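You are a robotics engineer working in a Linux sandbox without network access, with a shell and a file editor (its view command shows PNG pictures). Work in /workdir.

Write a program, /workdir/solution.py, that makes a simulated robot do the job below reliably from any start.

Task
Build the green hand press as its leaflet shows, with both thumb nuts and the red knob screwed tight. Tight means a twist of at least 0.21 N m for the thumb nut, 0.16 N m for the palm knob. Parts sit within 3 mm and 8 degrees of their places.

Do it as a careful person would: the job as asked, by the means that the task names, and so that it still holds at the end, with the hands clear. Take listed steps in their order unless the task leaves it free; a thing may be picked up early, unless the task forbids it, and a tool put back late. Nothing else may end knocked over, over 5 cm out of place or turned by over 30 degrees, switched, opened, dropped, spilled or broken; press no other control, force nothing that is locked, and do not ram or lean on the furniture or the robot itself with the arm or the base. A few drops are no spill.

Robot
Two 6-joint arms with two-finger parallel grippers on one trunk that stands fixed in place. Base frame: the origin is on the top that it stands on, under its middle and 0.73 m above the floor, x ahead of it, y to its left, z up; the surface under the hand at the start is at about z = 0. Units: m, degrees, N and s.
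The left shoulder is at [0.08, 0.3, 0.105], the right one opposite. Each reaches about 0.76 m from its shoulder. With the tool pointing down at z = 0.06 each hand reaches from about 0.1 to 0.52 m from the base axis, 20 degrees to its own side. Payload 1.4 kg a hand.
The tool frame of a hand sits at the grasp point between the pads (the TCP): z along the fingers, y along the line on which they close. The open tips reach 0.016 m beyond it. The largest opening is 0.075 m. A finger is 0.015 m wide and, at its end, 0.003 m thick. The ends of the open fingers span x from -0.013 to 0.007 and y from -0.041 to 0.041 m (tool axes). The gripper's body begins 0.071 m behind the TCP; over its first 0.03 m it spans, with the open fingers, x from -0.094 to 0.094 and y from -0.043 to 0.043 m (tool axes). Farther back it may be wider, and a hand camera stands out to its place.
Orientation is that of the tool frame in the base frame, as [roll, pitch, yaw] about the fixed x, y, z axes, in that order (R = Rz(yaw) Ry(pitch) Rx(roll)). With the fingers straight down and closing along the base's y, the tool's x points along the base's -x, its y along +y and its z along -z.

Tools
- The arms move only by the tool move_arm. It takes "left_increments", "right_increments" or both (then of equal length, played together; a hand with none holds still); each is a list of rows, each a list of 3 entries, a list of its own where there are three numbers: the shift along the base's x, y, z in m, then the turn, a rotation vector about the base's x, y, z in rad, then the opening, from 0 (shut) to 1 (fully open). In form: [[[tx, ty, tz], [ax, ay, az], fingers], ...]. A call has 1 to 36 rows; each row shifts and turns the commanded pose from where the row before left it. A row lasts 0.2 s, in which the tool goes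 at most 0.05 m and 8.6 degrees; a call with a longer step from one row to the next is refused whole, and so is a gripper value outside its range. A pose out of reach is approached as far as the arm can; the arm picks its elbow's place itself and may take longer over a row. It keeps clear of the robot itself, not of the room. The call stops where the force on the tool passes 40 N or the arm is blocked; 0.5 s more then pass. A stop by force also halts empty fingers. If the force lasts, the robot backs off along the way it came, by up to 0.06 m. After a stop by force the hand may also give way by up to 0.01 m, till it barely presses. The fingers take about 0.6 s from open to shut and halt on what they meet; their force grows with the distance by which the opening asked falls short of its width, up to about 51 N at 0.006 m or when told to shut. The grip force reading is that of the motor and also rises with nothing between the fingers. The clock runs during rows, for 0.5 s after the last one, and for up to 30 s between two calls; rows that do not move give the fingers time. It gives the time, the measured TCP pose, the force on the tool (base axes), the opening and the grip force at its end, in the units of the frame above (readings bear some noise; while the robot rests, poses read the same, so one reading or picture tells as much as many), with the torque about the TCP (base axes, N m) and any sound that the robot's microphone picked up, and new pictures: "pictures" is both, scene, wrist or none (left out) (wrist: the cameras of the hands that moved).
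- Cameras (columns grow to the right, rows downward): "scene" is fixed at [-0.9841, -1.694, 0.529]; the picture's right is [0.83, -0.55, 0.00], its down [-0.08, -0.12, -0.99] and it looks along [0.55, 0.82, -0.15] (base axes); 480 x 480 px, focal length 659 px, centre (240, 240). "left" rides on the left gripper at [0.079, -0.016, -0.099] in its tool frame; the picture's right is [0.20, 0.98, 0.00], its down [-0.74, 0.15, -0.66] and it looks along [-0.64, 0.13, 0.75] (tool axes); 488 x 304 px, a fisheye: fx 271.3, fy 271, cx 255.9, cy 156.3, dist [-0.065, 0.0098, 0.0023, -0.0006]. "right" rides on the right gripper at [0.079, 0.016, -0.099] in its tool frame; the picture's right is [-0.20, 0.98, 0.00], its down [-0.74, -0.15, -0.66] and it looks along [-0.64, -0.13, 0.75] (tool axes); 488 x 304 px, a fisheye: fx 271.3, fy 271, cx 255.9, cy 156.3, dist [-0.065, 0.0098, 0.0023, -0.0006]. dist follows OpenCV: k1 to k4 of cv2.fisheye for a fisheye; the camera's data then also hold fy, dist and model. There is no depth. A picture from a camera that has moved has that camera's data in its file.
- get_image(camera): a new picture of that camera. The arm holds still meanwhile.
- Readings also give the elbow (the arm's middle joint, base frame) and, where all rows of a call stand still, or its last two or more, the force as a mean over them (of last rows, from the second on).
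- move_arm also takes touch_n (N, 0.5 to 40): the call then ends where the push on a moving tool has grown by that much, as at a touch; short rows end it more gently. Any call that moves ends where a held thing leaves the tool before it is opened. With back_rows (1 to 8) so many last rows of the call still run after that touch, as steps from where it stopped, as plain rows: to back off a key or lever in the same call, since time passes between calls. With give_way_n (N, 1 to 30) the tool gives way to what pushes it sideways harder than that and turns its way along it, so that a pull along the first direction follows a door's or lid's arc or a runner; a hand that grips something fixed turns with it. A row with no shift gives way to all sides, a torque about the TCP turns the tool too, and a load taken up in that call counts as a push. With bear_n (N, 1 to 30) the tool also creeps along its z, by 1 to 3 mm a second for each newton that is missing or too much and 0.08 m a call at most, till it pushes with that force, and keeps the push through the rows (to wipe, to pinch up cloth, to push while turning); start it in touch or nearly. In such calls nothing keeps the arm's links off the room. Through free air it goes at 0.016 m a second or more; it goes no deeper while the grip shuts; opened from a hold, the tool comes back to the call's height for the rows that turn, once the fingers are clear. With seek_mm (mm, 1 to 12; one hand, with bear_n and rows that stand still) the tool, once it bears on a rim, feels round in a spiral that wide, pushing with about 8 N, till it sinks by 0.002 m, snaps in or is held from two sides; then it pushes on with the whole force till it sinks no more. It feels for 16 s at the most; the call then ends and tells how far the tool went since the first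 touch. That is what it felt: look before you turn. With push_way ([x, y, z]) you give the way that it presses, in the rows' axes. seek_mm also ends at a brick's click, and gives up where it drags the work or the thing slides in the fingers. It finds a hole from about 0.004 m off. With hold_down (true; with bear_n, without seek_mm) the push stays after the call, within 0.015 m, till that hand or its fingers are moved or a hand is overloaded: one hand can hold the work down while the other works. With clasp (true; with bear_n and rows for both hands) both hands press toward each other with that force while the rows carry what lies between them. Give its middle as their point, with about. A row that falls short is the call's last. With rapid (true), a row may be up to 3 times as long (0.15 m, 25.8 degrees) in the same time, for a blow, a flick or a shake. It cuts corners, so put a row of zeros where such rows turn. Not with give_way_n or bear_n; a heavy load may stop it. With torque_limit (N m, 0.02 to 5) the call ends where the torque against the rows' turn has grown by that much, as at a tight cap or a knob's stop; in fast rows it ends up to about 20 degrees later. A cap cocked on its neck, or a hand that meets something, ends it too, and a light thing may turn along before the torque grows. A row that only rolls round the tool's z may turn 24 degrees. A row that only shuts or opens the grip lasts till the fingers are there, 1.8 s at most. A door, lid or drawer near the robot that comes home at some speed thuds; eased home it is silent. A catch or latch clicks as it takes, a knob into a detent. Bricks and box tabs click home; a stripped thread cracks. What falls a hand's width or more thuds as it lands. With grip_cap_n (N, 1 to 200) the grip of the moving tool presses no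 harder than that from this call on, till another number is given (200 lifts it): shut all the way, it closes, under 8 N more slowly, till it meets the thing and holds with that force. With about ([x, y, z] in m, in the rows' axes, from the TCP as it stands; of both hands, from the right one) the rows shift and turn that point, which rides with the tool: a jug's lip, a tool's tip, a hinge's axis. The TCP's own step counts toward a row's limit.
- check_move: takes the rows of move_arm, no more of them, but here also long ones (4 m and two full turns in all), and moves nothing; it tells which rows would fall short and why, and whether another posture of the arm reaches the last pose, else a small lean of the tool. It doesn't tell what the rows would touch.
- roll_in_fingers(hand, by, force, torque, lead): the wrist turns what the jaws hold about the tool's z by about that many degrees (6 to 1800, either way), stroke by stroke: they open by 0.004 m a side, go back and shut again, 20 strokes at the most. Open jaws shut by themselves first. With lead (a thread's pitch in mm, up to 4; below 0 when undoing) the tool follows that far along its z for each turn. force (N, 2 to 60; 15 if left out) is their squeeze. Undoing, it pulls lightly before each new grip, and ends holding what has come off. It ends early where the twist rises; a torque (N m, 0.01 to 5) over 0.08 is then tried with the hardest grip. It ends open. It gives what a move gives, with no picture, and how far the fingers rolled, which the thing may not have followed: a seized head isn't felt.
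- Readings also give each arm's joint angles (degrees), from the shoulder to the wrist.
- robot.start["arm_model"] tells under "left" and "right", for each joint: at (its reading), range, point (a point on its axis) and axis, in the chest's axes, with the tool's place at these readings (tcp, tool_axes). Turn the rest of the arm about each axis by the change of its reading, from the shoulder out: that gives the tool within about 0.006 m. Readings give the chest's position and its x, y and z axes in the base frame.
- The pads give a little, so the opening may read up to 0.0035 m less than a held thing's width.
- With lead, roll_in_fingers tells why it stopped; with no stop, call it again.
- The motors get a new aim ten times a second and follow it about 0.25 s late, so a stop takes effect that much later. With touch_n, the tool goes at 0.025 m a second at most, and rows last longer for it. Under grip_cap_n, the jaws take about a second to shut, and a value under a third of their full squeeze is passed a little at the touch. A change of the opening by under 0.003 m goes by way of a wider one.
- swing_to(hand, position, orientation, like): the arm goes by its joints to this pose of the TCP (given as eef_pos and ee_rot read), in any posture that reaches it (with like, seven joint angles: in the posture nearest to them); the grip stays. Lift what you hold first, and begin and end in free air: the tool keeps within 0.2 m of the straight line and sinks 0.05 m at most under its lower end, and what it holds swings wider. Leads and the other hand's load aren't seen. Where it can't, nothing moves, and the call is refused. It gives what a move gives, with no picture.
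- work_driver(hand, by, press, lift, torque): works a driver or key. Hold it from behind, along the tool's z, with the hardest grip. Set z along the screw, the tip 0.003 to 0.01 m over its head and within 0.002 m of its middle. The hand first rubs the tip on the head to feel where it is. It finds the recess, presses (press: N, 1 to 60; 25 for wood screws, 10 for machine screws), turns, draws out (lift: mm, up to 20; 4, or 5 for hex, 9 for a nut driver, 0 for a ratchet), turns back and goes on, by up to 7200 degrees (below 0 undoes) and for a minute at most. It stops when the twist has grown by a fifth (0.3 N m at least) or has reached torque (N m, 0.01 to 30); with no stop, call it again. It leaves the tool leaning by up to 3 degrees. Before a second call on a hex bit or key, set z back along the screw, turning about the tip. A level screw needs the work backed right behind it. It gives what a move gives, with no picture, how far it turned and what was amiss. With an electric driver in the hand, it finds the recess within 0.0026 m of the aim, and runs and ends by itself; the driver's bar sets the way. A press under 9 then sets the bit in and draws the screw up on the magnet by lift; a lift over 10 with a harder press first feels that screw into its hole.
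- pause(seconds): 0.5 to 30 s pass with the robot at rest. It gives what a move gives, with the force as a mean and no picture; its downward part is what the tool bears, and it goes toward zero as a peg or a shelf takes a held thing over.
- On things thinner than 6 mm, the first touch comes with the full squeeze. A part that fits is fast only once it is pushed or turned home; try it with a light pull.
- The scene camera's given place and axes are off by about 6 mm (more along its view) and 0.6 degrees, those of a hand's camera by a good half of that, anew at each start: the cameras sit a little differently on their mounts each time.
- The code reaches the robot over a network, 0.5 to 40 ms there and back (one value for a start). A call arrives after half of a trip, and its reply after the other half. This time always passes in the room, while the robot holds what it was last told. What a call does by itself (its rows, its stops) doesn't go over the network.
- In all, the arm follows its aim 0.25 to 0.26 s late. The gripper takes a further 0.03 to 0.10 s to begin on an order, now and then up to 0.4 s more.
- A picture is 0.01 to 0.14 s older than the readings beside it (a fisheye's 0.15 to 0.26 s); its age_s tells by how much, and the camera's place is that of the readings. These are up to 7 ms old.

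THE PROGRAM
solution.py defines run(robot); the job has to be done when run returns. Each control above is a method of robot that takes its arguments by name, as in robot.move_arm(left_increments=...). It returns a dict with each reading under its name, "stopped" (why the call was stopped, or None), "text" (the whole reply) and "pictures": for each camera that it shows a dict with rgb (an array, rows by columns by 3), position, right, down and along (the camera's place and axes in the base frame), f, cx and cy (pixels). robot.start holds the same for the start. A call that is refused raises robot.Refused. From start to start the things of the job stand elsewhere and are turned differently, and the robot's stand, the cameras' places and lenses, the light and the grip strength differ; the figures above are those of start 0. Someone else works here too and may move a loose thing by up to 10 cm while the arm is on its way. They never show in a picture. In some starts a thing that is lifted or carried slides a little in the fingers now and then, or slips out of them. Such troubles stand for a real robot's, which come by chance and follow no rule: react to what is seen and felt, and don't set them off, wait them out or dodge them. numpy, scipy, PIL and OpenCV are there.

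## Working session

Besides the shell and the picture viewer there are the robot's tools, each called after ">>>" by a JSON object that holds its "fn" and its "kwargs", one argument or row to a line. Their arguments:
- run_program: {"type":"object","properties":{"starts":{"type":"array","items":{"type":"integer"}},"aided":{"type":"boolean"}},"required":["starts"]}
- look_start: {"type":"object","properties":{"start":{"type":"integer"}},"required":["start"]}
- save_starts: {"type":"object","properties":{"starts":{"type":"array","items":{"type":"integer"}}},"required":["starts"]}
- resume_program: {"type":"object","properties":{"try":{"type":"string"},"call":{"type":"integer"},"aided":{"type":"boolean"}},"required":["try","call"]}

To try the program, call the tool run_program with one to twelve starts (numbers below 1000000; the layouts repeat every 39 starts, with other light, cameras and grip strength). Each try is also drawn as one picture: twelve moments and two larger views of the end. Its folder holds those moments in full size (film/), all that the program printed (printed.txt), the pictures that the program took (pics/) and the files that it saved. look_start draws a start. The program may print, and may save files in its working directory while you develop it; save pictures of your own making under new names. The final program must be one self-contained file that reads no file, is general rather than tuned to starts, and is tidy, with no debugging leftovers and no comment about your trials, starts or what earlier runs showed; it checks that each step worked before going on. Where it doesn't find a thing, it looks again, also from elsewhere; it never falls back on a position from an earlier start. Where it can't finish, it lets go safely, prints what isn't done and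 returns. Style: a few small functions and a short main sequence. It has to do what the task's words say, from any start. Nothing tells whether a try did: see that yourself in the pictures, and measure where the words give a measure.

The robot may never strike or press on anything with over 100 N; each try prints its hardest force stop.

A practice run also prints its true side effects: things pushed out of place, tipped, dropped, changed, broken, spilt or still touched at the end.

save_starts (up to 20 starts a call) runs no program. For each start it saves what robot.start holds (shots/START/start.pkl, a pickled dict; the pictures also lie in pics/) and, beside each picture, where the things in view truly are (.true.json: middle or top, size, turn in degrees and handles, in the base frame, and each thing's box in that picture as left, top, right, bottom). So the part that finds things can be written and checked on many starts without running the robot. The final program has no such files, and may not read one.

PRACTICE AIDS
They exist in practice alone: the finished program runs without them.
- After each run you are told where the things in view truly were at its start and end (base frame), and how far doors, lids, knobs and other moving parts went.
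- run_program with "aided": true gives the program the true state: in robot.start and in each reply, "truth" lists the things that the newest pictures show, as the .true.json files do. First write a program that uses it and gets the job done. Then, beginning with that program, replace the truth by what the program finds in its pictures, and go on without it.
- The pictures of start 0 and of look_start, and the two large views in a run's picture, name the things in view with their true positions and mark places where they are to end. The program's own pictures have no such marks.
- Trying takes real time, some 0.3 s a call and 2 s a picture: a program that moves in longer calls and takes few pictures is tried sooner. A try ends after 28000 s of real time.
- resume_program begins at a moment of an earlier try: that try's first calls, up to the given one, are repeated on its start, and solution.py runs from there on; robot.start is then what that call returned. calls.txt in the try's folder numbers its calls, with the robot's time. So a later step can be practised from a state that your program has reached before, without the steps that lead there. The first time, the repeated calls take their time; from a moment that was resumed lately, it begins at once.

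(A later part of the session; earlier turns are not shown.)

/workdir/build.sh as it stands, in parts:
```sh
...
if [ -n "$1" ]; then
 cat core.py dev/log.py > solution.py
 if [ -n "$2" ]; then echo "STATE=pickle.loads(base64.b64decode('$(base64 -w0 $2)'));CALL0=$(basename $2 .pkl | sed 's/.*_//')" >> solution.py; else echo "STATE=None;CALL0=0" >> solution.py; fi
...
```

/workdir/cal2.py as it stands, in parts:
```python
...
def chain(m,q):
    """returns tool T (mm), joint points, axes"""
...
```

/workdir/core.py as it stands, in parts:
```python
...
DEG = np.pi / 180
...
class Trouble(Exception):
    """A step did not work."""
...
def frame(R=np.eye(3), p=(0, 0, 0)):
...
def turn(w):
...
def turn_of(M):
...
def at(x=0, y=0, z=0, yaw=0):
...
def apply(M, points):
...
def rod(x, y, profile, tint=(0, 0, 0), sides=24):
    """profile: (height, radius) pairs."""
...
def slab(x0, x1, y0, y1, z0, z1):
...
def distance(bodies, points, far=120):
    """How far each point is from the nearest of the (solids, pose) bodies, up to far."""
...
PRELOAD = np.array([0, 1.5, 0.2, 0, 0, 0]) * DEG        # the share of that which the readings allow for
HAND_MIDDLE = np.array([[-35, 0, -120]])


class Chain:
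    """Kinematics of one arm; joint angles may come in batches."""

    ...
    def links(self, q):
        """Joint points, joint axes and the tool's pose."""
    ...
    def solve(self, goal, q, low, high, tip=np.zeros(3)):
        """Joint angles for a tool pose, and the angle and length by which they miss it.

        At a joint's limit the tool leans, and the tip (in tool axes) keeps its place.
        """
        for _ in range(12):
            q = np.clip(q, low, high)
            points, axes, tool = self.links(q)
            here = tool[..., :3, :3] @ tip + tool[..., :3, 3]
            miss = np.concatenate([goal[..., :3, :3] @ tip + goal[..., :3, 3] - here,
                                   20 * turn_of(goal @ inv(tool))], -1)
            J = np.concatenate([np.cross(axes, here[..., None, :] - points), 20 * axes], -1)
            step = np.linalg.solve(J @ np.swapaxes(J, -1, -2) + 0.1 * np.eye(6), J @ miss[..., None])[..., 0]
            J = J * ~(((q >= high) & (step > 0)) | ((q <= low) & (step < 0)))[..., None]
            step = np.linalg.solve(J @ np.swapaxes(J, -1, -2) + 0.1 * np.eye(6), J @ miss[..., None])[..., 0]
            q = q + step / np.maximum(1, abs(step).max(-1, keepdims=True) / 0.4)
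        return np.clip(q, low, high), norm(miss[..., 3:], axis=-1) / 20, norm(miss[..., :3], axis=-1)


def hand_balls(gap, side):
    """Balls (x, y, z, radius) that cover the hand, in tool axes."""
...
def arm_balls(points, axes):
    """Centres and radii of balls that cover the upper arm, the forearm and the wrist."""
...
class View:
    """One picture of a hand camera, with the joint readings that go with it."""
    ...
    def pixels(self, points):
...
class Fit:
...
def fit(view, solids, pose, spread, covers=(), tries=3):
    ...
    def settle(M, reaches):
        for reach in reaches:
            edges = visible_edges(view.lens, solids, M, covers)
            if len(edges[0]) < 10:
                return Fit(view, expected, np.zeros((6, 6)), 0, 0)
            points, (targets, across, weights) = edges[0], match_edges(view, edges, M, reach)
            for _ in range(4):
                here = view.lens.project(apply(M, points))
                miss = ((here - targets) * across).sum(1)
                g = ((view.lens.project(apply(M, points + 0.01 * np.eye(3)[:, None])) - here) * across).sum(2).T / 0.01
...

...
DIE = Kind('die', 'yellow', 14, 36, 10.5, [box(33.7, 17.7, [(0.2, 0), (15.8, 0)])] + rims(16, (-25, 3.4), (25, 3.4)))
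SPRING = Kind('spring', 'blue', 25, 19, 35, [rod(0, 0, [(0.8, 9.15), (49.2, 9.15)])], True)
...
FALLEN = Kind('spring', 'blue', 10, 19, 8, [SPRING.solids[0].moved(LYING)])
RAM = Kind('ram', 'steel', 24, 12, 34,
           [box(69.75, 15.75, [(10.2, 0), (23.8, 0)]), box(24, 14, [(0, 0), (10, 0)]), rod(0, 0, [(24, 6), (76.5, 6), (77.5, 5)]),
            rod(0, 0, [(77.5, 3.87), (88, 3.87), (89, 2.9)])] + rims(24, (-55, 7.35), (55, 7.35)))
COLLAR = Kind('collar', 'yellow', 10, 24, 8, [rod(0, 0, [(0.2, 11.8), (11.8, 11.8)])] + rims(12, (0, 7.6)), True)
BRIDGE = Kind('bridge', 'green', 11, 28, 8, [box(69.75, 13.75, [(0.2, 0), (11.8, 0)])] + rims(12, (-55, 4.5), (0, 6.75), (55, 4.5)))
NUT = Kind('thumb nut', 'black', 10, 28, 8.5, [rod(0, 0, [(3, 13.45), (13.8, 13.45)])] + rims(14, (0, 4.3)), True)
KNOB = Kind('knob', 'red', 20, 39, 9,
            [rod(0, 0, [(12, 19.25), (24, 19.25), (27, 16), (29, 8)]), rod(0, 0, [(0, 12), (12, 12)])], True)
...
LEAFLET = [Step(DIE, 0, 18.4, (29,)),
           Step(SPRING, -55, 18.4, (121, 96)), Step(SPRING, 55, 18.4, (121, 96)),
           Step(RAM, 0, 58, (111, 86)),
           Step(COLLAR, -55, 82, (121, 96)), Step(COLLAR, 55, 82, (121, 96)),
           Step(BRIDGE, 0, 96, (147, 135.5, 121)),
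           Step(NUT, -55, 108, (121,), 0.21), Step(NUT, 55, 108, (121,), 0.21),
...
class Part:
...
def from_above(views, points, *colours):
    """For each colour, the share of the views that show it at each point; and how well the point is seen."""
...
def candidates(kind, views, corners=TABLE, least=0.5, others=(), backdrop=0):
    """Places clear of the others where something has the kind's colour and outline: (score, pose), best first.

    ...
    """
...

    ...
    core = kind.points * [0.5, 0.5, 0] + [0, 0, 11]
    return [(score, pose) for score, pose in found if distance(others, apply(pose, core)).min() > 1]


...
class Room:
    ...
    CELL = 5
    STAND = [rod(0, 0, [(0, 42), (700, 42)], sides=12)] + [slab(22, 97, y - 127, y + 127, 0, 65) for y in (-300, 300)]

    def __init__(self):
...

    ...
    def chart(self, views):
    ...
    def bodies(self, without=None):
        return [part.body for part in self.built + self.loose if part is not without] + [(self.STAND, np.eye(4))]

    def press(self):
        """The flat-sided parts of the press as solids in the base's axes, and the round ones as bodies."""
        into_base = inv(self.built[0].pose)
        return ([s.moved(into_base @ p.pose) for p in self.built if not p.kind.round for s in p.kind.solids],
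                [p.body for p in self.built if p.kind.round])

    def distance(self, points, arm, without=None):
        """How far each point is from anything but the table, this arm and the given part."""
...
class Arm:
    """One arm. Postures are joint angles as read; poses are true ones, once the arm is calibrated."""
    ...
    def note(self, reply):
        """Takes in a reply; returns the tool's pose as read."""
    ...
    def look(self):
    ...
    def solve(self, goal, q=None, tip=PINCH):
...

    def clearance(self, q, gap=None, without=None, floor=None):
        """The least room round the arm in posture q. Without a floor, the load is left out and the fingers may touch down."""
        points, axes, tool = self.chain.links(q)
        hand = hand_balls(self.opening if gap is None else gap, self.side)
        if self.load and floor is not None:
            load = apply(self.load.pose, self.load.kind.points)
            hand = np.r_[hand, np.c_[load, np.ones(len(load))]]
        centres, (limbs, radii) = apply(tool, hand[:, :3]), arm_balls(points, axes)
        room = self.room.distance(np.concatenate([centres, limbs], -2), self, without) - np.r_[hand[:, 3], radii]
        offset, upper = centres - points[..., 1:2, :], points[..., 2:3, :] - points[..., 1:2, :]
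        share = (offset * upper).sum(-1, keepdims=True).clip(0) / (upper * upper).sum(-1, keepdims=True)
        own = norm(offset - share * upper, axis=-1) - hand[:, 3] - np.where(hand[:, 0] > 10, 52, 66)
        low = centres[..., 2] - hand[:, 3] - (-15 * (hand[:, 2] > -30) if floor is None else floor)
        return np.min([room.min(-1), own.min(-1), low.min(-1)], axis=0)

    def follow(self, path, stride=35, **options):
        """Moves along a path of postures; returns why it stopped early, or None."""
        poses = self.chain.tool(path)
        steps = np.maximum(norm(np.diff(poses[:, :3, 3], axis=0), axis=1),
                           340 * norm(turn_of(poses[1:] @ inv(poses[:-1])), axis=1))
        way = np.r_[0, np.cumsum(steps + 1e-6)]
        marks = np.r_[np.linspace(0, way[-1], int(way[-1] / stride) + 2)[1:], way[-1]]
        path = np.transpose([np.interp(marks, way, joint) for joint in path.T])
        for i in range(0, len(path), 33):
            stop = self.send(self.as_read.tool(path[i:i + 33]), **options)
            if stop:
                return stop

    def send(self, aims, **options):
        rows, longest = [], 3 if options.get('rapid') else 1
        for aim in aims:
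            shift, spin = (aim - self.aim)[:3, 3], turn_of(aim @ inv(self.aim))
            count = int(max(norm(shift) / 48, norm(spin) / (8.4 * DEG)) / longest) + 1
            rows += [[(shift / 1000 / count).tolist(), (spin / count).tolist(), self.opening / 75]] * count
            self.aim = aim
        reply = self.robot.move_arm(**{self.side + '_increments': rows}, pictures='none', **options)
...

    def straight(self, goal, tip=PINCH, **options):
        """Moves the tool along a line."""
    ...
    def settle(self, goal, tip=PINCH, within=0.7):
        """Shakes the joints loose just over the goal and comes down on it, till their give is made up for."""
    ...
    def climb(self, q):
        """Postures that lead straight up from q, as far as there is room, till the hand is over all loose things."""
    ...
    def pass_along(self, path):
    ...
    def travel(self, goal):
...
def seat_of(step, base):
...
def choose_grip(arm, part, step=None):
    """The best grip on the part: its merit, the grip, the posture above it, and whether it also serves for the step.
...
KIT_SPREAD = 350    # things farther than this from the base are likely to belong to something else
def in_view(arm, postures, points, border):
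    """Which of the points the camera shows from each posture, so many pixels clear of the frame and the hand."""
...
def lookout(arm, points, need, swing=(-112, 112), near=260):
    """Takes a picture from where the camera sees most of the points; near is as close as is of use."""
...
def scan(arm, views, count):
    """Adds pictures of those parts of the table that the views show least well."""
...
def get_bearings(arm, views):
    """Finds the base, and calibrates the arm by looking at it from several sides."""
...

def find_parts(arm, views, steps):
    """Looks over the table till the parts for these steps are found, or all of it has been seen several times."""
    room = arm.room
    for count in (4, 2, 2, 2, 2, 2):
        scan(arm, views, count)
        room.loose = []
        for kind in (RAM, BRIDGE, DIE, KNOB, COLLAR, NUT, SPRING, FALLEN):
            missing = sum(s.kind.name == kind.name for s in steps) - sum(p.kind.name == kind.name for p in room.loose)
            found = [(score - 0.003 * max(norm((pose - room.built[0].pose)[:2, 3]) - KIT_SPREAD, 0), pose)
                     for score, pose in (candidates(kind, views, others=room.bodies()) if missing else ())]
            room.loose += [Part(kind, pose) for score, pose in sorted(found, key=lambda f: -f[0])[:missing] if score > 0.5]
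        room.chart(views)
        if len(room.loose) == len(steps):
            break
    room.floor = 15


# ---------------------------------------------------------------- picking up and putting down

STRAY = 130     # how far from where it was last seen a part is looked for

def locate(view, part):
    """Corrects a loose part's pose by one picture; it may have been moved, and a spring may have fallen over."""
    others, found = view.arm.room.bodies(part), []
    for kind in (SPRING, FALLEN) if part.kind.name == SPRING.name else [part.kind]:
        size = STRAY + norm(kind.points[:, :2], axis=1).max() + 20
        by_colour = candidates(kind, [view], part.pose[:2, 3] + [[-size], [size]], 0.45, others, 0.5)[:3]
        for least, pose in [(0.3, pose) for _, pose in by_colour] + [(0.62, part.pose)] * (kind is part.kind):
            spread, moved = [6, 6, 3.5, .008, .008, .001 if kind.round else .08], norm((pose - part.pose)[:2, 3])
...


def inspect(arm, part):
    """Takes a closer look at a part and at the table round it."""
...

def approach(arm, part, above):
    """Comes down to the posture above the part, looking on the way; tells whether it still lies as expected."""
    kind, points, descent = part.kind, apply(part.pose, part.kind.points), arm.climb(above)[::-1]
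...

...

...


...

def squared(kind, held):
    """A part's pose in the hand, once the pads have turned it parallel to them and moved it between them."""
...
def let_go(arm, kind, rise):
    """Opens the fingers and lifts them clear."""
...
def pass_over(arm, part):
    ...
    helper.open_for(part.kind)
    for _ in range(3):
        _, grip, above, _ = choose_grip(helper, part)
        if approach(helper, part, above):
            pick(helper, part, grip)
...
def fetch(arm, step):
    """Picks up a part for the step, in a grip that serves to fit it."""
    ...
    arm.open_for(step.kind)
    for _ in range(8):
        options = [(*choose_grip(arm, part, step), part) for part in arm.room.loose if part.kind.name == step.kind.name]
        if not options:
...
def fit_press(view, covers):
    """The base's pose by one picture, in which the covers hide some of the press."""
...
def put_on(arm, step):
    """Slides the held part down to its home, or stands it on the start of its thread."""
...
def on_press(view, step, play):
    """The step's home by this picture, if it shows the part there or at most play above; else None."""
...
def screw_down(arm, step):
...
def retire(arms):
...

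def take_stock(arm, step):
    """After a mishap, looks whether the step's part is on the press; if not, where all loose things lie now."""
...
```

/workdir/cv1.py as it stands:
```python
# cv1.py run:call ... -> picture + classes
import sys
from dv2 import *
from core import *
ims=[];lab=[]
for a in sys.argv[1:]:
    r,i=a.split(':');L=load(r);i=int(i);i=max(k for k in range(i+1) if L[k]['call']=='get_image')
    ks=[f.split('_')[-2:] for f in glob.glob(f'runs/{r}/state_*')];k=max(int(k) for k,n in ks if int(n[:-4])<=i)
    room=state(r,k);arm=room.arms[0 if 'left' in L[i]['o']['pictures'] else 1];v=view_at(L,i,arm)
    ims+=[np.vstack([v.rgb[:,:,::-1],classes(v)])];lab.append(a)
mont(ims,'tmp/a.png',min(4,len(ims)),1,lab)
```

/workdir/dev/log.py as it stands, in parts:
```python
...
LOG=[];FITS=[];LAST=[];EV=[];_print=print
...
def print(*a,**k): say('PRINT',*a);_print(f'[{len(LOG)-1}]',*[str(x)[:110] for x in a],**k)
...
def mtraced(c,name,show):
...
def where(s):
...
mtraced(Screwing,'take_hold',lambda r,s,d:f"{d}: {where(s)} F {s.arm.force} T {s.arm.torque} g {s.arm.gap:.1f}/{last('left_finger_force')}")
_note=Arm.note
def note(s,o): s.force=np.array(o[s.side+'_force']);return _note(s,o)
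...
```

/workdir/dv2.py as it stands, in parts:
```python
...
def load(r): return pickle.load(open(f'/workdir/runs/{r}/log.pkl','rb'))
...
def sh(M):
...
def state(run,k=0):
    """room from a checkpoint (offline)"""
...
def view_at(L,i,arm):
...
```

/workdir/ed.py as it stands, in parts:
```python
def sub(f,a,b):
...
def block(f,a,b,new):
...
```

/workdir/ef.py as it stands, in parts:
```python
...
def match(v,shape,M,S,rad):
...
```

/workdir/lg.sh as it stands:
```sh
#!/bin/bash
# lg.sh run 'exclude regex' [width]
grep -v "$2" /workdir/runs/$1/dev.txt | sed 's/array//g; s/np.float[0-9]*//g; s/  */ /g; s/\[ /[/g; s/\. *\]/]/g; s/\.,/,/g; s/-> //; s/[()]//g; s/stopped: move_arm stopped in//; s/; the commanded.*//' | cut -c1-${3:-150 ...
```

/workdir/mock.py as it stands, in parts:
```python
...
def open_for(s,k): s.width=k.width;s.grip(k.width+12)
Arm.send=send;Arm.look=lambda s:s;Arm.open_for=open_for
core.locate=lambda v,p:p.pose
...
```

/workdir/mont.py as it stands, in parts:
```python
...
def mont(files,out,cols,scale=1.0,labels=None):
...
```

```bash
cd /workdir; export OMP_NUM_THREADS=1; python3 - <<'E'
import pickle,collections,re
C=pickle.load(open('runs/033_start41/cm.pkl','rb'))
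seen=set()
for path,op,o in C:
    key=tuple(re.sub(r'\d+','',k) for k in o)
    if key not in seen: seen.add(key);print(len(path),{k:str(v)[:420] for k,v in o.items() if k!='text'},'\n')
print(collections.Counter(re.sub(r'[\d.]+','',m) for _,_,o in C for m in re.findall(r'row \d+: ([^;]*)',o['text'])))
print([o['text'][:700] for p,_,o in C if re.search(r'row [1-5]:',o['text'])][:3])
E
./lg.sh 032_start71 'swivel\|take_hold\|settle\|next_aside' 200 | awk -F'[][]' '($2>=238 && $2<=245) || ($2>=816 && $2<=820)'; python3 cv1.py 032_start71:245 032_start71:820
```

```text
23 {'stopped': 'None', 'left hand would fall short': "row 15, 16, 17, 18, 19, 20, 21, 22, 23 (row 15: the arm would meet the robot's body; short by 0.005 m and 0.0 degrees; no clear posture reaches the last pose from here)", 'truth': "[{'name': 'brass die', 'centre': [0.107, 0.18, 0.008], 'size': [0.068, 0.036, 0.016], 'yaw': -91.0, 'tilt': 0, 'foot_top_z': [0.0, 0.016]}, {'name': 'press ram', 'centre': [0.39, 0.389, 0.045], 'size': [0.14, 0.032, 0.089], 'yaw': -154.0, 'tilt': 0, 'foot_top_z': [0.0, 0.089]}, {'name': 'press bridge', 'centre': [0.407, -0.003, 0.006], 'size': [0.14, 0.028, 0.012], 'yaw': 41.0, 'tilt': 0, 'foot_top_z': [0.0, 0.012]},"} 

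22 {'stopped': 'None', 'every row is in reach': '', 'truth': "[{'name': 'brass die', 'centre': [0.107, 0.18, 0.008], 'size': [0.068, 0.036, 0.016], 'yaw': -91.0, 'tilt': 0, 'foot_top_z': [0.0, 0.016]}, {'name': 'press ram', 'centre': [0.39, 0.389, 0.045], 'size': [0.14, 0.032, 0.089], 'yaw': -154.0, 'tilt': 0, 'foot_top_z': [0.0, 0.089]}, {'name': 'press bridge', 'centre': [0.407, -0.003, 0.006], 'size': [0.14, 0.028, 0.012], 'yaw': 41.0, 'tilt': 0, 'foot_top_z': [0.0, 0.012]},"} 

Counter({"the arm would meet the robot's body": 275})
["left hand would fall short: row 5, 6, 7, 8, 9, 10, 11, 12, 13, 14, 15, 16, 17, 18, 19, 20, 21, 22, 23, 24, 25 (row 5: the arm would meet the robot's body; short by 0.039 m and 12.0 degrees; no clear posture reaches the last pose from here)", "left hand would fall short: row 5, 6, 7, 8, 9, 10, 11, 12, 13, 14, 15, 16, 17, 18, 19 (row 5: the arm would meet the robot's body; short by 0.008 m and 4.0 degrees; no clear posture reaches the last pose from here)", "left hand would fall short: row 5, 6, 7, 8, 9, 10, 11, 12, 13, 14, 15, 16, 17, 18, 19, 20, 21, 22, 23, 24, 25, 26, 27, 28, 29, 30, 31 (row 5: the arm would meet the robot's body; short by 0.056 m and 19.0 degrees; no clear posture reaches the last pose from here)"]
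[241] fit base q0.67 n339 moved [1.36 1.86 -0.38 0.19 -0.55 -0.31]
[241] fit spring q0.69 n13 moved [-0.1 0.13 0.23 -0.01 0. -0]
[241] on_press spring [347.19 345.02 18.55] true [348, 343, 43], 59.0, 0 t419.7
[242] choose_grip ram [420. 532.5] merit 12.0 pitch 30 at [-5.08 -2.93 43.31] q [33.81 14.89 87.67 46.47 -1.92 -1.12] direct True
[245] fit ram q0.39 n138 moved [2.37 -1.03 0.25 -0.02 -0. 0.91]
[245] fit ram q0.21 n199 moved [-1.81 3.17 -0.78 -0.03 0.05 3.47]
[245] fit ram q0.20 n180 moved [-1.28 0.94 0.67 0. -0.02 0.44]
[245] fit ram q0.30 n162 moved [-1.94 -0.82 0.9 -0.08 -0.15 0.38]
[245] PRINT the ram is not where it was seen
[245] take_stock ram 426.2
[245] retire 426.2
[816] let_go 1478.7
[820] fit base q0.54 n121 moved [3.21 -0.32 0.04 -0.13 0.06 0.09]
[820] fit knob q0.37 n54 moved [-1.38 0.15 -5.89 -0.01 -0.16 0]
[820] on_press knob False true [348, 288, 150], 1.0, 0 t1482.5
[820] PRINT the knob is not seen at its home
[820] take_stock knob 1482.5
[820] retire 1482.5
```

View /workdir/tmp/a.png

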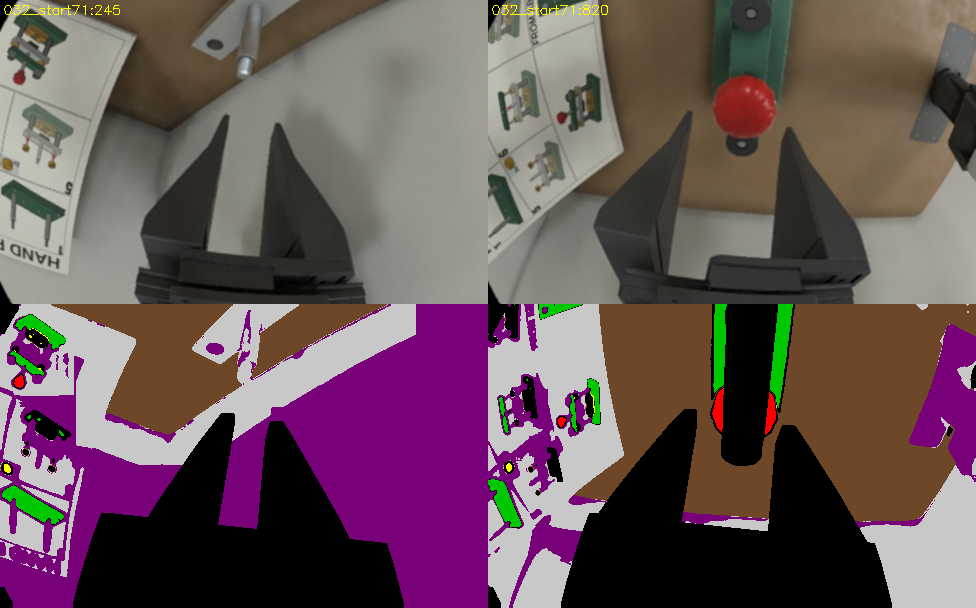

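```bash
cd /workdir; export OMP_NUM_THREADS=1; python3 - <<'E'
import re,glob,collections,numpy as np
loc=collections.defaultdict(list);onp=collections.defaultdict(list)
for f in sorted(glob.glob('runs/03[12]_*/dev.txt')):
    cur=[];ci=None
    for l in open(f):
        m=re.match(r'\[(\d+)\]',l)
        if not m: continue
        if m[1]!=ci: cur=[];ci=m[1]
        m=re.search(r'fit ([a-z ]+) q([\d.]+) n(\d+) moved \[([^\]]*)',l)
        if m and m[1]!='base': cur.append((float(m[2]),m[1],int(m[3]),[float(x) for x in m[4].split()]))
        if '-> locate' in l: b=max(cur);loc[b[1]].append((b[0],b[2]))
        if '-> on_press' in l and len(cur)==1 and 'False' not in l or ('-> on_press' in l and len(cur)==1 and cur[0][0]>.33): b=cur[0];onp[b[1]].append((b[0],round(b[3][2],1),b[2]))
for k,v in loc.items(): print('locate',k,sorted(v)[:5],len(v))
for k,v in onp.items(): print('on_press',k,sorted(v)[:5],'z',min(x[1] for x in v),max(x[1] for x in v),len(v))
E
python3 show.py 032_start71 820 858 3 3
```

```text
locate die [(0.68, 115), (0.69, 100), (0.75, 69), (0.75, 114), (0.77, 117)] 31
locate spring [(0.81, 36), (0.83, 35), (0.85, 40), (0.87, 40), (0.89, 36)] 33
locate ram [(0.66, 192), (0.66, 193), (0.76, 178), (0.77, 282), (0.77, 284)] 13
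locate collar [(0.8, 56), (0.82, 56), (0.83, 62), (0.83, 62), (0.84, 55)] 29
locate bridge [(0.74, 182), (0.75, 197), (0.79, 156), (0.82, 187), (0.84, 161)] 22
locate thumb nut [(0.5, 52), (0.53, 51), (0.57, 53), (0.6, 47), (0.62, 56)] 35
locate knob [(0.72, 52), (0.75, 49), (0.78, 37), (0.78, 52), (0.78, 54)] 12
on_press die [(0.73, -0.1, 45), (0.8, 0.6, 47), (0.84, 0.6, 50), (0.97, 1.3, 45), (1.0, 0.6, 33)] z -0.1 1.3 7
on_press spring [(0.54, -0.1, 12), (0.68, -0.4, 10), (0.69, 0.2, 13), (0.7, -0.0, 10), (0.77, -0.5, 21)] z -0.8 0.6 14
on_press ram [(0.71, -0.3, 183), (0.71, 1.1, 184), (0.73, 0.2, 58), (0.8, 2.0, 275), (0.86, 1.5, 262)] z -0.3 2.0 7
on_press collar [(0.37, -3.3, 32), (0.66, -0.6, 32), (0.72, 0.8, 39), (0.74, 1.8, 46), (0.78, 0.4, 46)] z -3.3 1.8 15
on_press bridge [(0.7, 6.2, 215), (0.81, 2.3, 140), (0.85, -0.9, 152), (0.88, -0.1, 174), (0.89, 1.2, 137)] z -0.9 6.2 9
on_press thumb nut [(0.4, -2.0, 51), (0.44, -1.3, 39), (0.46, -1.5, 41), (0.52, -0.6, 53), (0.52, 1.7, 53)] z -2.0 1.9 14
on_press knob [(0.37, -5.9, 54), (0.66, -2.5, 54), (0.7, 0.8, 54), (0.72, -0.6, 54), (0.75, -0.2, 55)] z -5.9 0.8 7
```

View /workdir/tmp/a.png

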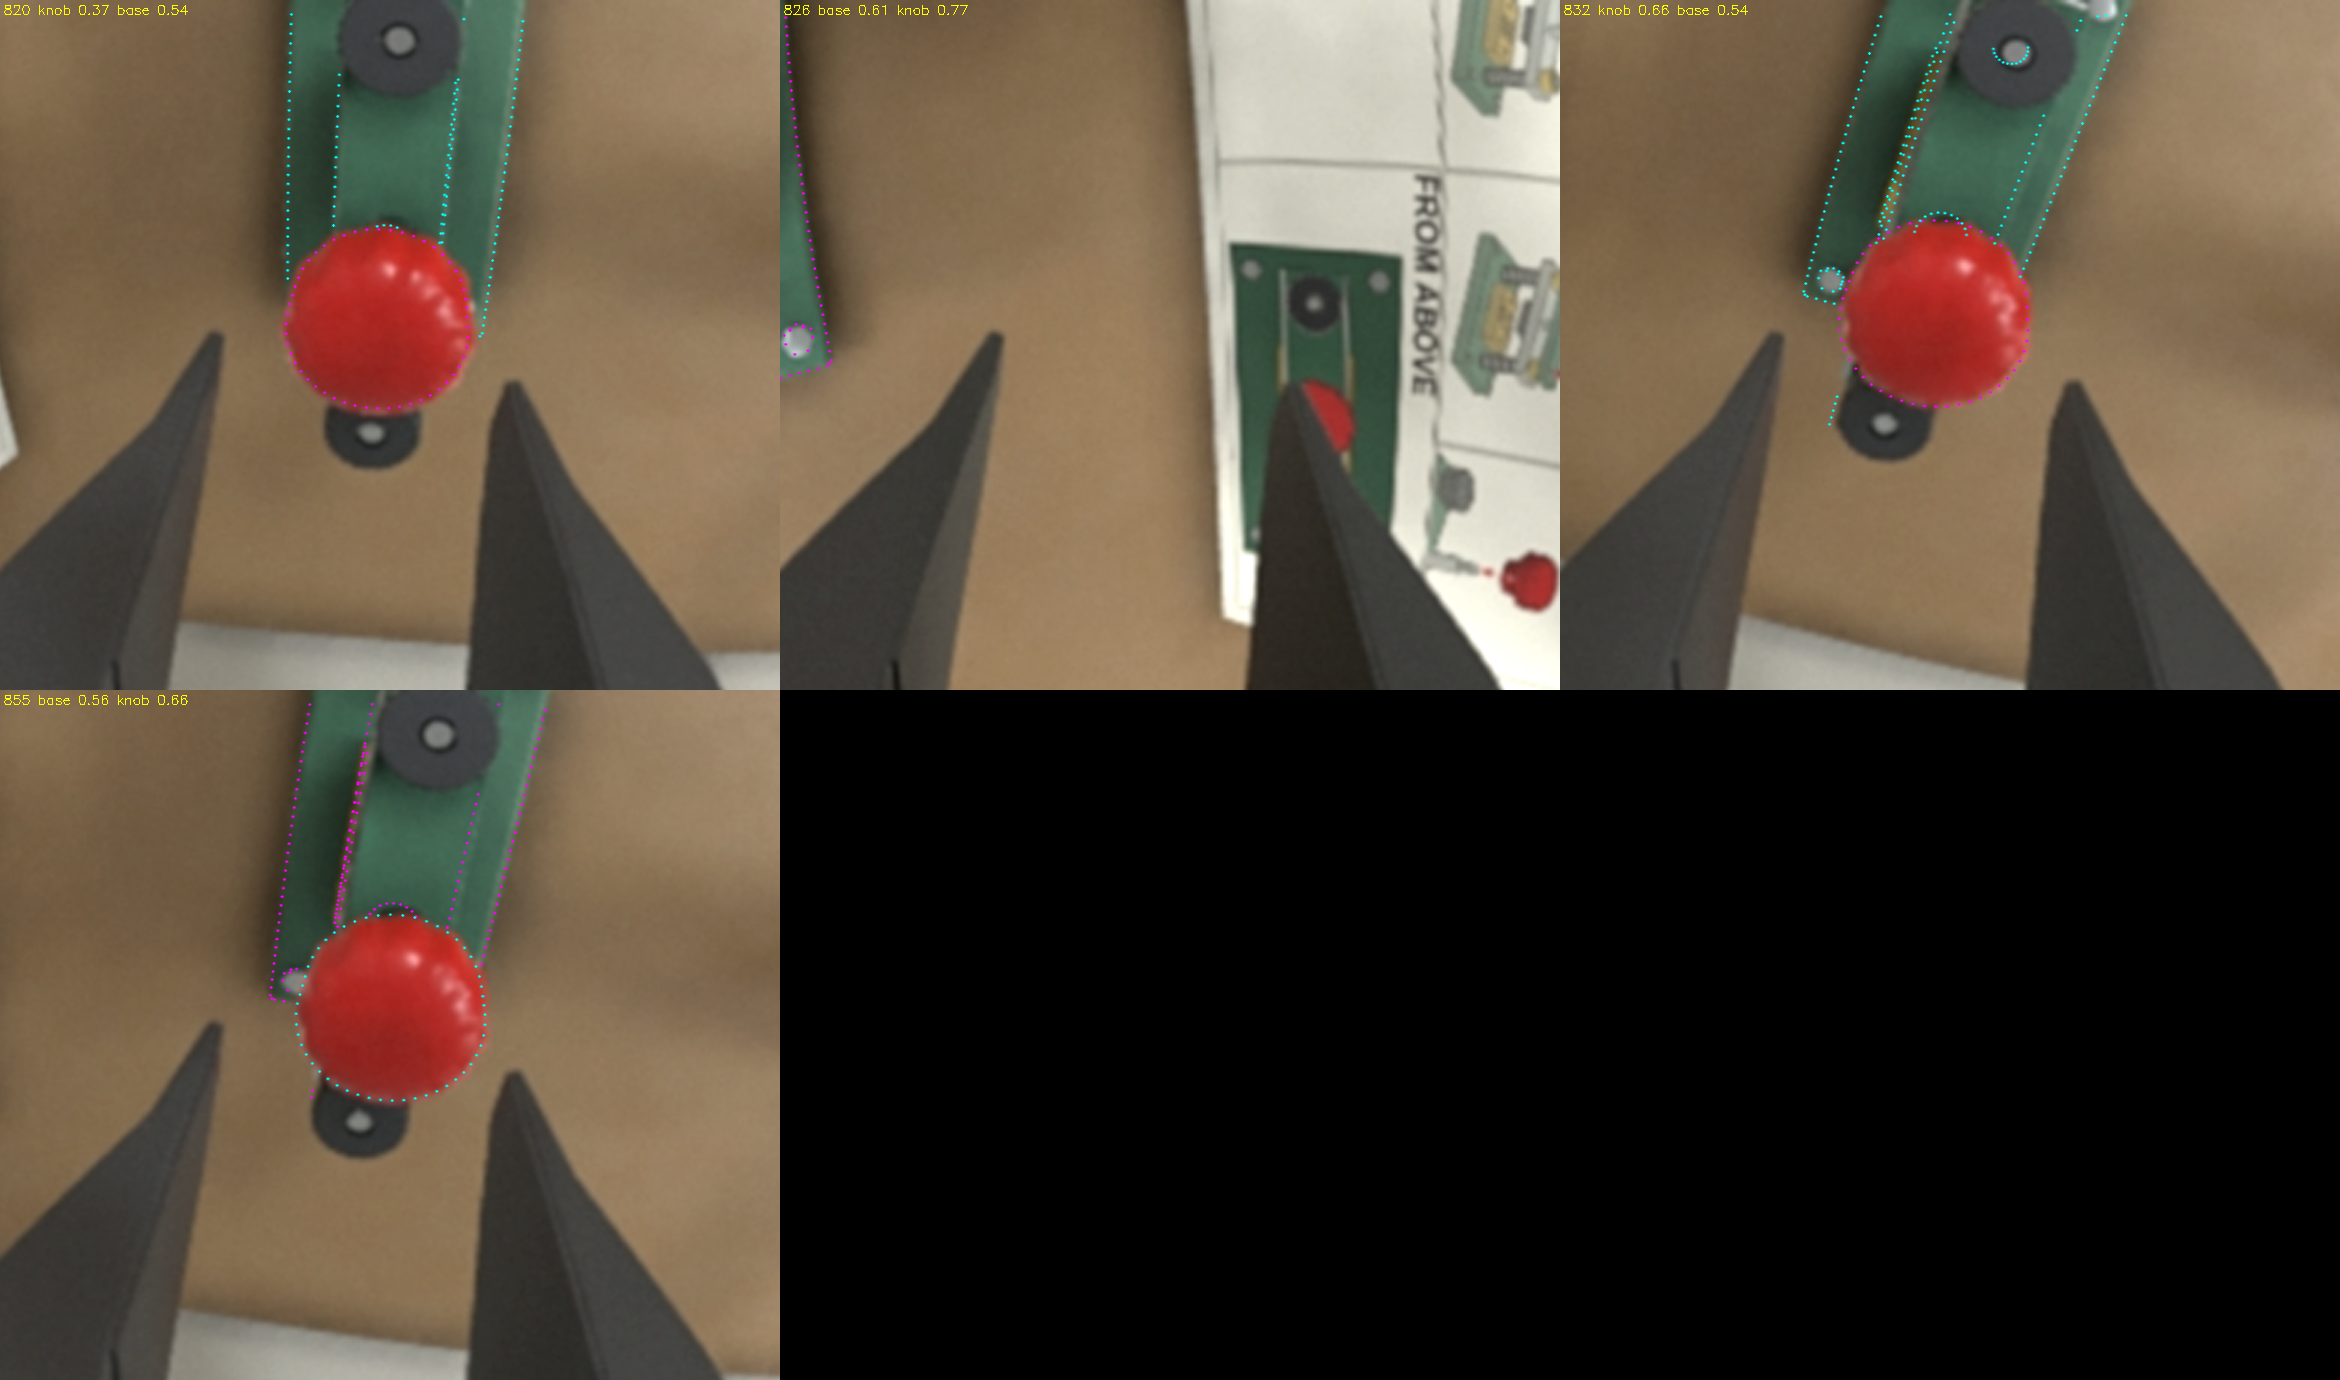

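```bash
cd /workdir; export OMP_NUM_THREADS=1; mkdir -p old/ctx7a; cp src/*.py old/ctx7a/; python3 - <<'E'
from ed import *
# the stand: only for the arm's own clearance (as read), and no part stands in the middle of it
sub('src/45_room.py',"""    STAND = [rod(0, 0, [(0, 42), (700, 42)], sides=12)] + [slab(22, 97, y - 127, y + 127, 0, 65) for y in (-300, 300)]
""","")
sub('src/45_room.py',"if part is not without] + [(self.STAND, np.eye(4))]","if part is not without]")
sub('src/45_room.py','''"""The flat-sided parts of the press as solids in the base's axes, and the round ones as bodies."""
        into_base = inv(self.built[0].pose)
        return ([s.moved(into_base @ p.pose) for p in self.built if not p.kind.round for s in p.kind.solids],
                [p.body for p in self.built if p.kind.round])''','''"""The parts of the press that sit exactly, as solids in the base's axes; and those with play, as bodies."""
        into_base, with_play = inv(self.built[0].pose), [p for p in self.built if p.kind in (SPRING, COLLAR)]
        return ([s.moved(into_base @ p.pose) for p in self.built if p not in with_play for s in p.kind.solids],
                [p.body for p in with_play])''')
sub('src/20_kin.py',"""HAND_MIDDLE = np.array([[-35, 0, -120]])
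""","""HAND_MIDDLE = np.array([[-35, 0, -120]])
STAND = ([rod(12, 0, [(0, 44), (75, 44)], sides=12),         # the robot's pole and the feet of its arms
          rod(0, 0, [(0, 40), (700, 40)], sides=12).moved(frame(turn([0, -0.3, 0]), (19, 0, 0)))]
         + [slab(24, 95, y - 124, y + 124, 0, 63) for y in (-300, 300)]), np.eye(4)
""")
sub('src/40_parts.py',"""    return [(score, pose) for score, pose in found if distance(others, apply(pose, core)).min() > 1]""",
"""    return [(score, pose) for score, pose in found
            if distance(others, apply(pose, core)).min() > 1 and distance([STAND], pose[:3, 3] + [0, 0, 11]) > -3]""")
block('src/50_arm.py',"    def clearance","    def follow",'''    def clearance(self, q, gap=None, without=None, floor=None):
        """The least room round the arm in posture q. Without a floor, the load is left out and the fingers may touch down."""
        points, axes, tool = self.chain.links(q)
        hand = hand_balls(self.opening if gap is None else gap, self.side)
        if self.load and floor is not None:
            load = apply(self.load.pose, self.load.kind.points)
            hand = np.r_[hand, np.c_[load, np.ones(len(load))]]
        centres, (limbs, radii) = apply(tool, hand[:, :3]), arm_balls(points, axes)
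        room = self.room.distance(np.concatenate([centres, limbs], -2), self, without) - np.r_[hand[:, 3], radii]
        low = centres[..., 2] - hand[:, 3] - (-15 * (hand[:, 2] > -30) if floor is None else floor)
        pole = distance([(STAND[0][:2], STAND[1])], limbs) - radii
        return np.min([gaps.min(-1) for gaps in (room, low, pole, self.own_room(q, hand))], axis=0)

    def own_room(self, q, hand):
        """How far the hand's balls are from the upper arm and the stand; the robot judges that by its readings."""
        points, _, tool = self.as_read.links(q)
        centres = apply(tool, hand[:, :3])
        offset, upper = centres - points[..., 1:2, :], points[..., 2:3, :] - points[..., 1:2, :]
        share = (offset * upper).sum(-1, keepdims=True).clip(0) / (upper * upper).sum(-1, keepdims=True)
        beside = norm(offset - share * upper, axis=-1) - np.where(hand[:, 0] > 10, 52, 66)
        return np.minimum(beside, distance([STAND], centres)) - hand[:, 3]

    def row(self, a, b, share=1):
        return [((b - a)[:3, 3] * share / 1000).tolist(), (turn_of(b @ inv(a)) * share).tolist(), self.opening / 75]

    def allows(self, path):
        """Whether the robot would let the arm go through these postures."""
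        aims = [self.aim, *self.as_read.tool(np.array(path))]
        reply = self.robot.check_move(**{self.side + '_increments': list(map(self.row, aims, aims[1:]))})
        return 'fall short' not in reply['text']

''')
sub('src/50_arm.py',"""            shift, spin = (aim - self.aim)[:3, 3], turn_of(aim @ inv(self.aim))
            count = int(max(norm(shift) / 48, norm(spin) / (8.4 * DEG)) / longest) + 1
            rows += [[(shift / 1000 / count).tolist(), (spin / count).tolist(), self.opening / 75]] * count
""","""            shift, spin, _ = self.row(self.aim, aim)
            count = int(max(norm(shift) / 0.048, norm(spin) / (8.4 * DEG)) / longest) + 1
            rows += [self.row(self.aim, aim, 1 / count)] * count
""")
sub('src/50_arm.py',"""        pole = distance([(STAND[0][:2], STAND[1])], limbs) - radii
        return np.min([gaps.min(-1) for gaps in (room, low, pole, self.own_room(q, hand))], axis=0)""",
"""        wrist = distance([STAND], limbs[..., 4:, :]) - radii[4:]
        return np.min([gaps.min(-1) for gaps in (room, low, wrist, self.own_room(q, hand))], axis=0)""")
sub('src/80_work.py',"[(0.3, pose) for _, pose in by_colour]","[(0.42, pose) for _, pose in by_colour if pose[1, 3] < room.wall + 5]")
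sub('src/80_work.py',"    others, found = view.arm.room.bodies(part), []\n","    room = view.arm.room\n    others, found = room.bodies(part), []\n")
sub('src/80_work.py',"""        for least, pose in [(0.42, pose) for _, pose in by_colour if pose[1, 3] < room.wall + 5] + [(0.62, part.pose)] * (kind is part.kind):
""","""        seeds = [(0.42, pose) for _, pose in by_colour if pose[1, 3] < room.wall + 5]
        for least, pose in seeds + [(0.62, part.pose)] * (kind is part.kind):
""")
block('src/80_work.py',"def approach","def squared",'''def approach(arm, part, grip, above):
    """Comes down to the posture above the part, looking on the way; tells whether the grip still serves."""
    kind, points, descent = part.kind, apply(part.pose, part.kind.points), arm.climb(above)[::-1]
    sees = in_view(arm, descent, points, 4).mean(1) > 0.6
    arm.tried.append(above)

    def moved():
        return part.kind is not kind or norm(apply(part.pose, kind.points) - points, axis=1).max() > 12

    if not sees[0]:
        inspect(arm, part)
        if moved():
            return False
    arm.travel(descent[0])
    if sees[0]:
        locate(arm.look(), part)
    if moved() or not arm.allows([*descent, arm.solve(part.pose @ grip, above)[0]]):
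        return False
    arm.pass_along(descent)
    if sees[-1]:
        locate(arm.look(), part)
    return not moved()


def reach_for(arm, kind, goal):
    """Lowers the open fingers round a part."""
    arm.settle(at(z=kind.hover - 24) @ goal, within=1.5)
    if not arm.straight(goal, stride=6):
        arm.send([at(*0.8 * (goal - arm.tool)[:3, 3].clip(-4, 4)) @ arm.aim] * 2)
    if (arm.tool - goal)[2, 3] > 4:
        let_go(arm, kind, kind.hover)
        raise Trouble(f'the hand did not get down to the {kind.name}')


''')
sub('src/80_work.py',"approach(helper, part, above)","approach(helper, part, grip, above)")
sub('src/80_work.py',"approach(arm, part, above):\n            pick","approach(arm, part, grip, above):\n            pick")
sub('src/80_work.py',"    for _ in range(8):\n        options","    for _ in range(12):\n        options")
sub('src/80_work.py',"    for _ in range(3):\n        _, grip","    for _ in range(4):\n        _, grip")
block('src/70_look.py',"def find_parts",None,'''def find_parts(arm, views, steps):
    """Looks over the table till the parts for these steps are found, or all of it has been seen several times.

    Tells whether all were found. Parts of other kinds are taken to lie where they did.
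    """
    room, names = arm.room, [step.kind.name for step in steps]
    others = [part for part in room.loose if part.kind.name not in names]
    for count in (4, 2, 2, 2, 2, 2):
        scan(arm, views, count)
        room.loose = others.copy()
        for kind in (RAM, BRIDGE, DIE, KNOB, COLLAR, NUT, SPRING, FALLEN):
            missing = max(names.count(kind.name) - sum(p.kind.name == kind.name for p in room.loose), 0)
            found = [(score - 0.003 * max(norm((pose - room.built[0].pose)[:2, 3]) - KIT_SPREAD, 0), pose)
                     for score, pose in (candidates(kind, views, others=room.bodies()) if missing else ())]
            room.loose += [Part(kind, pose) for score, pose in sorted(found, key=lambda f: -f[0])[:missing] if score > 0.5]
        room.chart(views)
        if len(room.loose) == len(others + steps):
            return True
    return False
''')
block('src/90_main.py',"def take_stock",None,'''def seen_on_press(arm, step):
    points = apply(seat_of(step, arm.room.built[0].pose), step.kind.points)
    return any(on_press(lookout(arm, points, 1, swing, 170), step, 13 if step.twist else 4) is not None
               for swing in [(-112, -20), (20, 112)])


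def take_stock(arm, step, brought, thoroughly):
    """After a mishap, tells whether the part that was brought is on the press; if not, finds it on the table."""
    retire(arm.room.arms)
    if brought and seen_on_press(arm, step):
        return True
    to_come = LEAFLET[len(arm.room.built) - 1:]
    if not find_parts(arm, [], [s for s in to_come if thoroughly or s.kind is step.kind]) and brought and not thoroughly:
        raise Trouble(f'a {step.kind.name} is missing')
    return False


def survey(arm):
    for _ in range(3):
        try:
            views, arm.room.built = [], []
            get_bearings(arm, views)
            find_parts(arm, views, LEAFLET)
            arm.room.floor = 15
            return
        except Trouble as trouble:
            print(trouble)
    raise Trouble('the table could not be surveyed')


def do_step(arm, step):
    arm.tried, brought = [], False
    for attempt in range(10):
        try:
            if not (attempt and take_stock(arm, step, brought, attempt % 3 == 0)):
                fetch(arm, step)
                brought = True
                put_on(arm, step)
            if step.twist:
                screw_down(arm, step)
            if on_press(arm.look(), step, 4) is None:
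                raise Trouble(f'the {step.kind.name} is not seen at its home')
            return arm.room.built.append(Part(step.kind, seat_of(step, arm.room.built[0].pose)))
        except Trouble as trouble:
            print(trouble)
    raise Trouble(f'the {step.kind.name} could not be fitted')
''')
sub('mock.py',"Arm.send=send;","Arm.allows=lambda s,p:True;Arm.send=send;")
sub('dev/log.py',"_note=Arm.note","mtraced(Arm,'allows',lambda r,s,p:not r and f'NO {LOG[-1][\"o\"][\"text\"][:120]}')\n_note=Arm.note")
E
./build.sh dev/m2.py; cat > pf1.py <<'E'
# press fit with / without nuts on knob-step pictures
import sys
from dv2 import *
from core import *
for r in sys.argv[1:]:
    L=load(r);room=state(r,9);arm=room.arms[0];n0=int(glob.glob(f'runs/{r}/state_9_*')[0].split('_')[-1][:-4])
    EV=[e for e in pickle.load(open(f'runs/{r}/ev.pkl','rb')) if e['step']==9 and e['tag']=='sight']
    for e in EV[:6]:
        v=view_at(L,e['i'],arm);cov=[(KNOB.solids,e['pose'])]
        P=seat_of(LEAFLET[9],fit_press(v,cov));B=room.built[0].pose;S=seat_of(LEAFLET[9],B)
        print(r,e['i'],'old',(inv(S)@e['home'])[:3,3],'new',(inv(S)@P)[:3,3])
E
python3 pf1.py 032_start71 031_start20 031_start4
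```

```text
032_start71 721 old [-0.72  1.76 -0.72] new [-0.77  1.78 -0.66]
032_start71 726 old [ 0.53  1.37 -0.56] new [-0.06  1.34 -0.59]
032_start71 729 old [ 0.15  1.18 -0.59] new [-0.17  1.07 -0.58]
032_start71 733 old [-0.12  3.27 -3.32] new [ 0.25  3.49 -3.78]
032_start71 739 old [ 0.44  1.46 -0.31] new [-0.42  1.34 -0.54]
032_start71 743 old [-0.2   1.35 -1.04] new [-0.99  1.42 -0.88]
031_start20 837 old [ 1.78 -0.96  2.79] new [ 2.39 -1.09  2.81]
031_start20 843 old [ 1.51 -0.77  1.52] new [ 1.32 -0.84  1.8 ]
031_start20 847 old [ 1.65 -0.6  -0.63] new [ 1.37 -0.87  0.02]
031_start20 854 old [ 0.51 -0.16  1.65] new [-0.01 -0.4   2.45]
031_start20 858 old [ 1.02 -0.09  1.29] new [ 0.47 -0.51  1.48]
031_start20 863 old [ 1.12 -0.26  2.07] new [ 0.56 -0.48  2.4 ]
031_start4 775 old [0.89 1.67 0.04] new [ 1.    1.58 -0.04]
031_start4 780 old [-0.67  1.11 -0.03] new [-0.61  1.   -0.17]
031_start4 784 old [-0.75  1.21 -1.84] new [-0.65  1.14 -1.85]
031_start4 788 old [-0.01  1.3  -0.13] new [ 0.06  1.32 -0.11]
031_start4 792 old [ 0.68  1.33 -1.16] new [ 0.68  1.21 -1.25]
031_start4 797 old [ 0.02  1.28 -0.13] new [ 0.16  1.16 -0.23]
```

```bash
cd /workdir; export OMP_NUM_THREADS=1; (for s in 1 2 3; do SEED=$s timeout 180 python3 mock.py 2; done > tmp/m_a.txt 2>&1 &) ; timeout 400 python3 mock.py 4 20 33; sleep 12; cat tmp/m_a.txt; python3 - <<'E'
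from dv2 import *
from core import *
import core
room=state('032_start41',0);arm=room.arms[0];L=load('032_start41');V=[]
for i,e in enumerate(L[:50]):
    if 'left_eef_pos' in e['o']: last=e['o']
    if e['call']=='get_image': arm.note(last);V.append(View(arm,e['o']['pictures']['left']))
print(len(V),[(round(s,2),p[:2,3]) for s,p in candidates(DIE,V[3:],least=.3,others=[room.built[0].body])])
for P in(at(108.5,180.6,3,88.5*DEG),at(66,120.5,8,87.5*DEG)):
    part=Part(DIE,P);room.loose.append(part);arm.tried=[]
    for k in range(5):
        m,g,q,d=choose_grip(arm,part,LEAFLET[0]);arm.tried.append(q);print(round(m,1),sh(g),q/DEG)
    room.loose.pop()
E
```

```text
4 die7/20 ring9/-5 ring3/-5r> ring9/-5 ram12/0 llar6/0 llar6/0 i idge12/0  nut7/0 stroke210/0  nut7/0 stroke210/0 knob12/0 stroke210/0 54s
20 die11/-10r> die7/20 ring9/-5 ring9/-5 ram12/0 llar6/0 llar6/0 i i idge2/35r> idge12/0  nut7/0 stroke210/0  nut7/0 stroke210/0 knob12/-5 stroke210/0 59s
33 i die3/20 ring9/-5 blind i ring4/55> ring8/15 ram12/0 llar6/0 llar6/0 idge12/30  nut7/0 stroke210/0  nut7/0 stroke210/0 knob12/0 stroke210/0 55s
2 i i Rdie-15/55r> die7/20 ring9/-5 ring9/-5 ram11/0 llar6/0 llar6/0 idge12/10  nut7/0 stroke210/0  nut7/0 stroke210/0 knob5/0r> knob12/10 stroke210/0 71s
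2 die11/-20> die7/20 ring9/-5 ring9/-5 ram12/0 llar6/0 llar6/0 idge12/5  nut7/0 stroke210/0  nut7/0 stroke210/0 knob5/0r> knob12/0 stroke210/0 63s
12 []
11.8 [-18.48   0.    20.24 180.   -20.    -0.  ] [-82.56   3.81 121.08  72.91   4.56 -10.66]
11.8 [-18.48   0.    20.24 180.   -20.    -0.  ] [-82.56   3.81 121.08  72.91   4.56 -10.66]
11.8 [-18.48   0.    20.24 180.   -20.    -0.  ] [-82.56   3.81 121.08  72.91   4.56 -10.66]
12.0 [ -17.62   -1.72   21.77 -169.65  -14.77   -2.66] [-75.42   0.97 122.    72.27  -3.69 -20.43]
11.8 [-18.48   0.    20.24 180.   -20.    -0.  ] [-82.56   3.81 121.08  72.91   4.56 -10.66]
3.7 [   9.87   -1.71   21.72 -169.96    4.92    0.87] [-83.79 -13.24 127.63  59.8   -9.25 -10.2 ]
3.7 [   9.87   -1.71   21.72 -169.96    4.92    0.87] [-83.79 -13.24 127.63  59.8   -9.25 -10.2 ]
3.7 [   9.87   -1.71   21.72 -169.96    4.92    0.87] [-83.79 -13.24 127.63  59.8   -9.25 -10.2 ]
-1.5 [ 17.87   1.71  21.72 169.96   4.92  -0.87] [-101.42  -15.09  128.97   60.37   12.19    5.91]
3.7 [   9.87   -1.71   21.72 -169.96    4.92    0.87] [-83.79 -13.24 127.63  59.8   -9.25 -10.2 ]
```

```bash
cd /workdir; export OMP_NUM_THREADS=1; cat tmp/m_a.txt | tail -1; python3 - <<'E'
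from dv2 import *
from core import *
import core
room=state('032_start41',0);arm=room.arms[0];L=load('032_start41');V=[]
for i,e in enumerate(L[:89]):
    if 'left_eef_pos' in e['o']: last=e['o']
    if e['call']=='get_image': arm.note(last);V.append(View(arm,e['o']['pictures']['left']))
V=V[3:];P=np.array([[[107,180,14.]]]);ims=[];lab=[]
for k,v in enumerate(V):
    y,s=from_above([v],P,'yellow');u=v.pixels(P[0])[0]
    if s>0 and len(ims)<8:
        im=v.rgb[:,:,::-1].copy();cv2.circle(im,tuple(u.astype(int).tolist()),14,(255,0,255),1);ims.append(im);lab.append(f'{k} y{y[0,0]:.1f} s{s[0,0]:.2f}')
    print(k,y[0,0].round(1),s[0,0].round(2),end=' | ')
mont(ims,'tmp/a.png',4,1,lab)
E
```

```text
2 i die0/-20> die7/20 ring9/-5 ring9/-5 ram12/0 llar6/0 llar6/0 idge12/5  nut7/0 stroke210/0  nut7/0 stroke210/0 knob5/0r> knob12/5 stroke210/0 63s
0 0.0 0.59 | 1 0.0 0.0 | 2 0.0 0.0 | 3 0.0 0.0 | 4 0.0 0.0 | 5 0.0 0.0 | 6 0.0 0.0 | 7 0.0 0.0 | 8 0.0 0.0 | 9 1.0 0.47 | 10 0.0 0.0 | 11 1.0 0.22 | 12 0.0 0.0 | 13 1.0 0.23 | 14 1.0 0.36 | 15 0.0 0.0 | 16 0.0 0.0 | 17 0.0 0.0 | 18 0.0 0.0 | 19 1.0 0.53 | 
```

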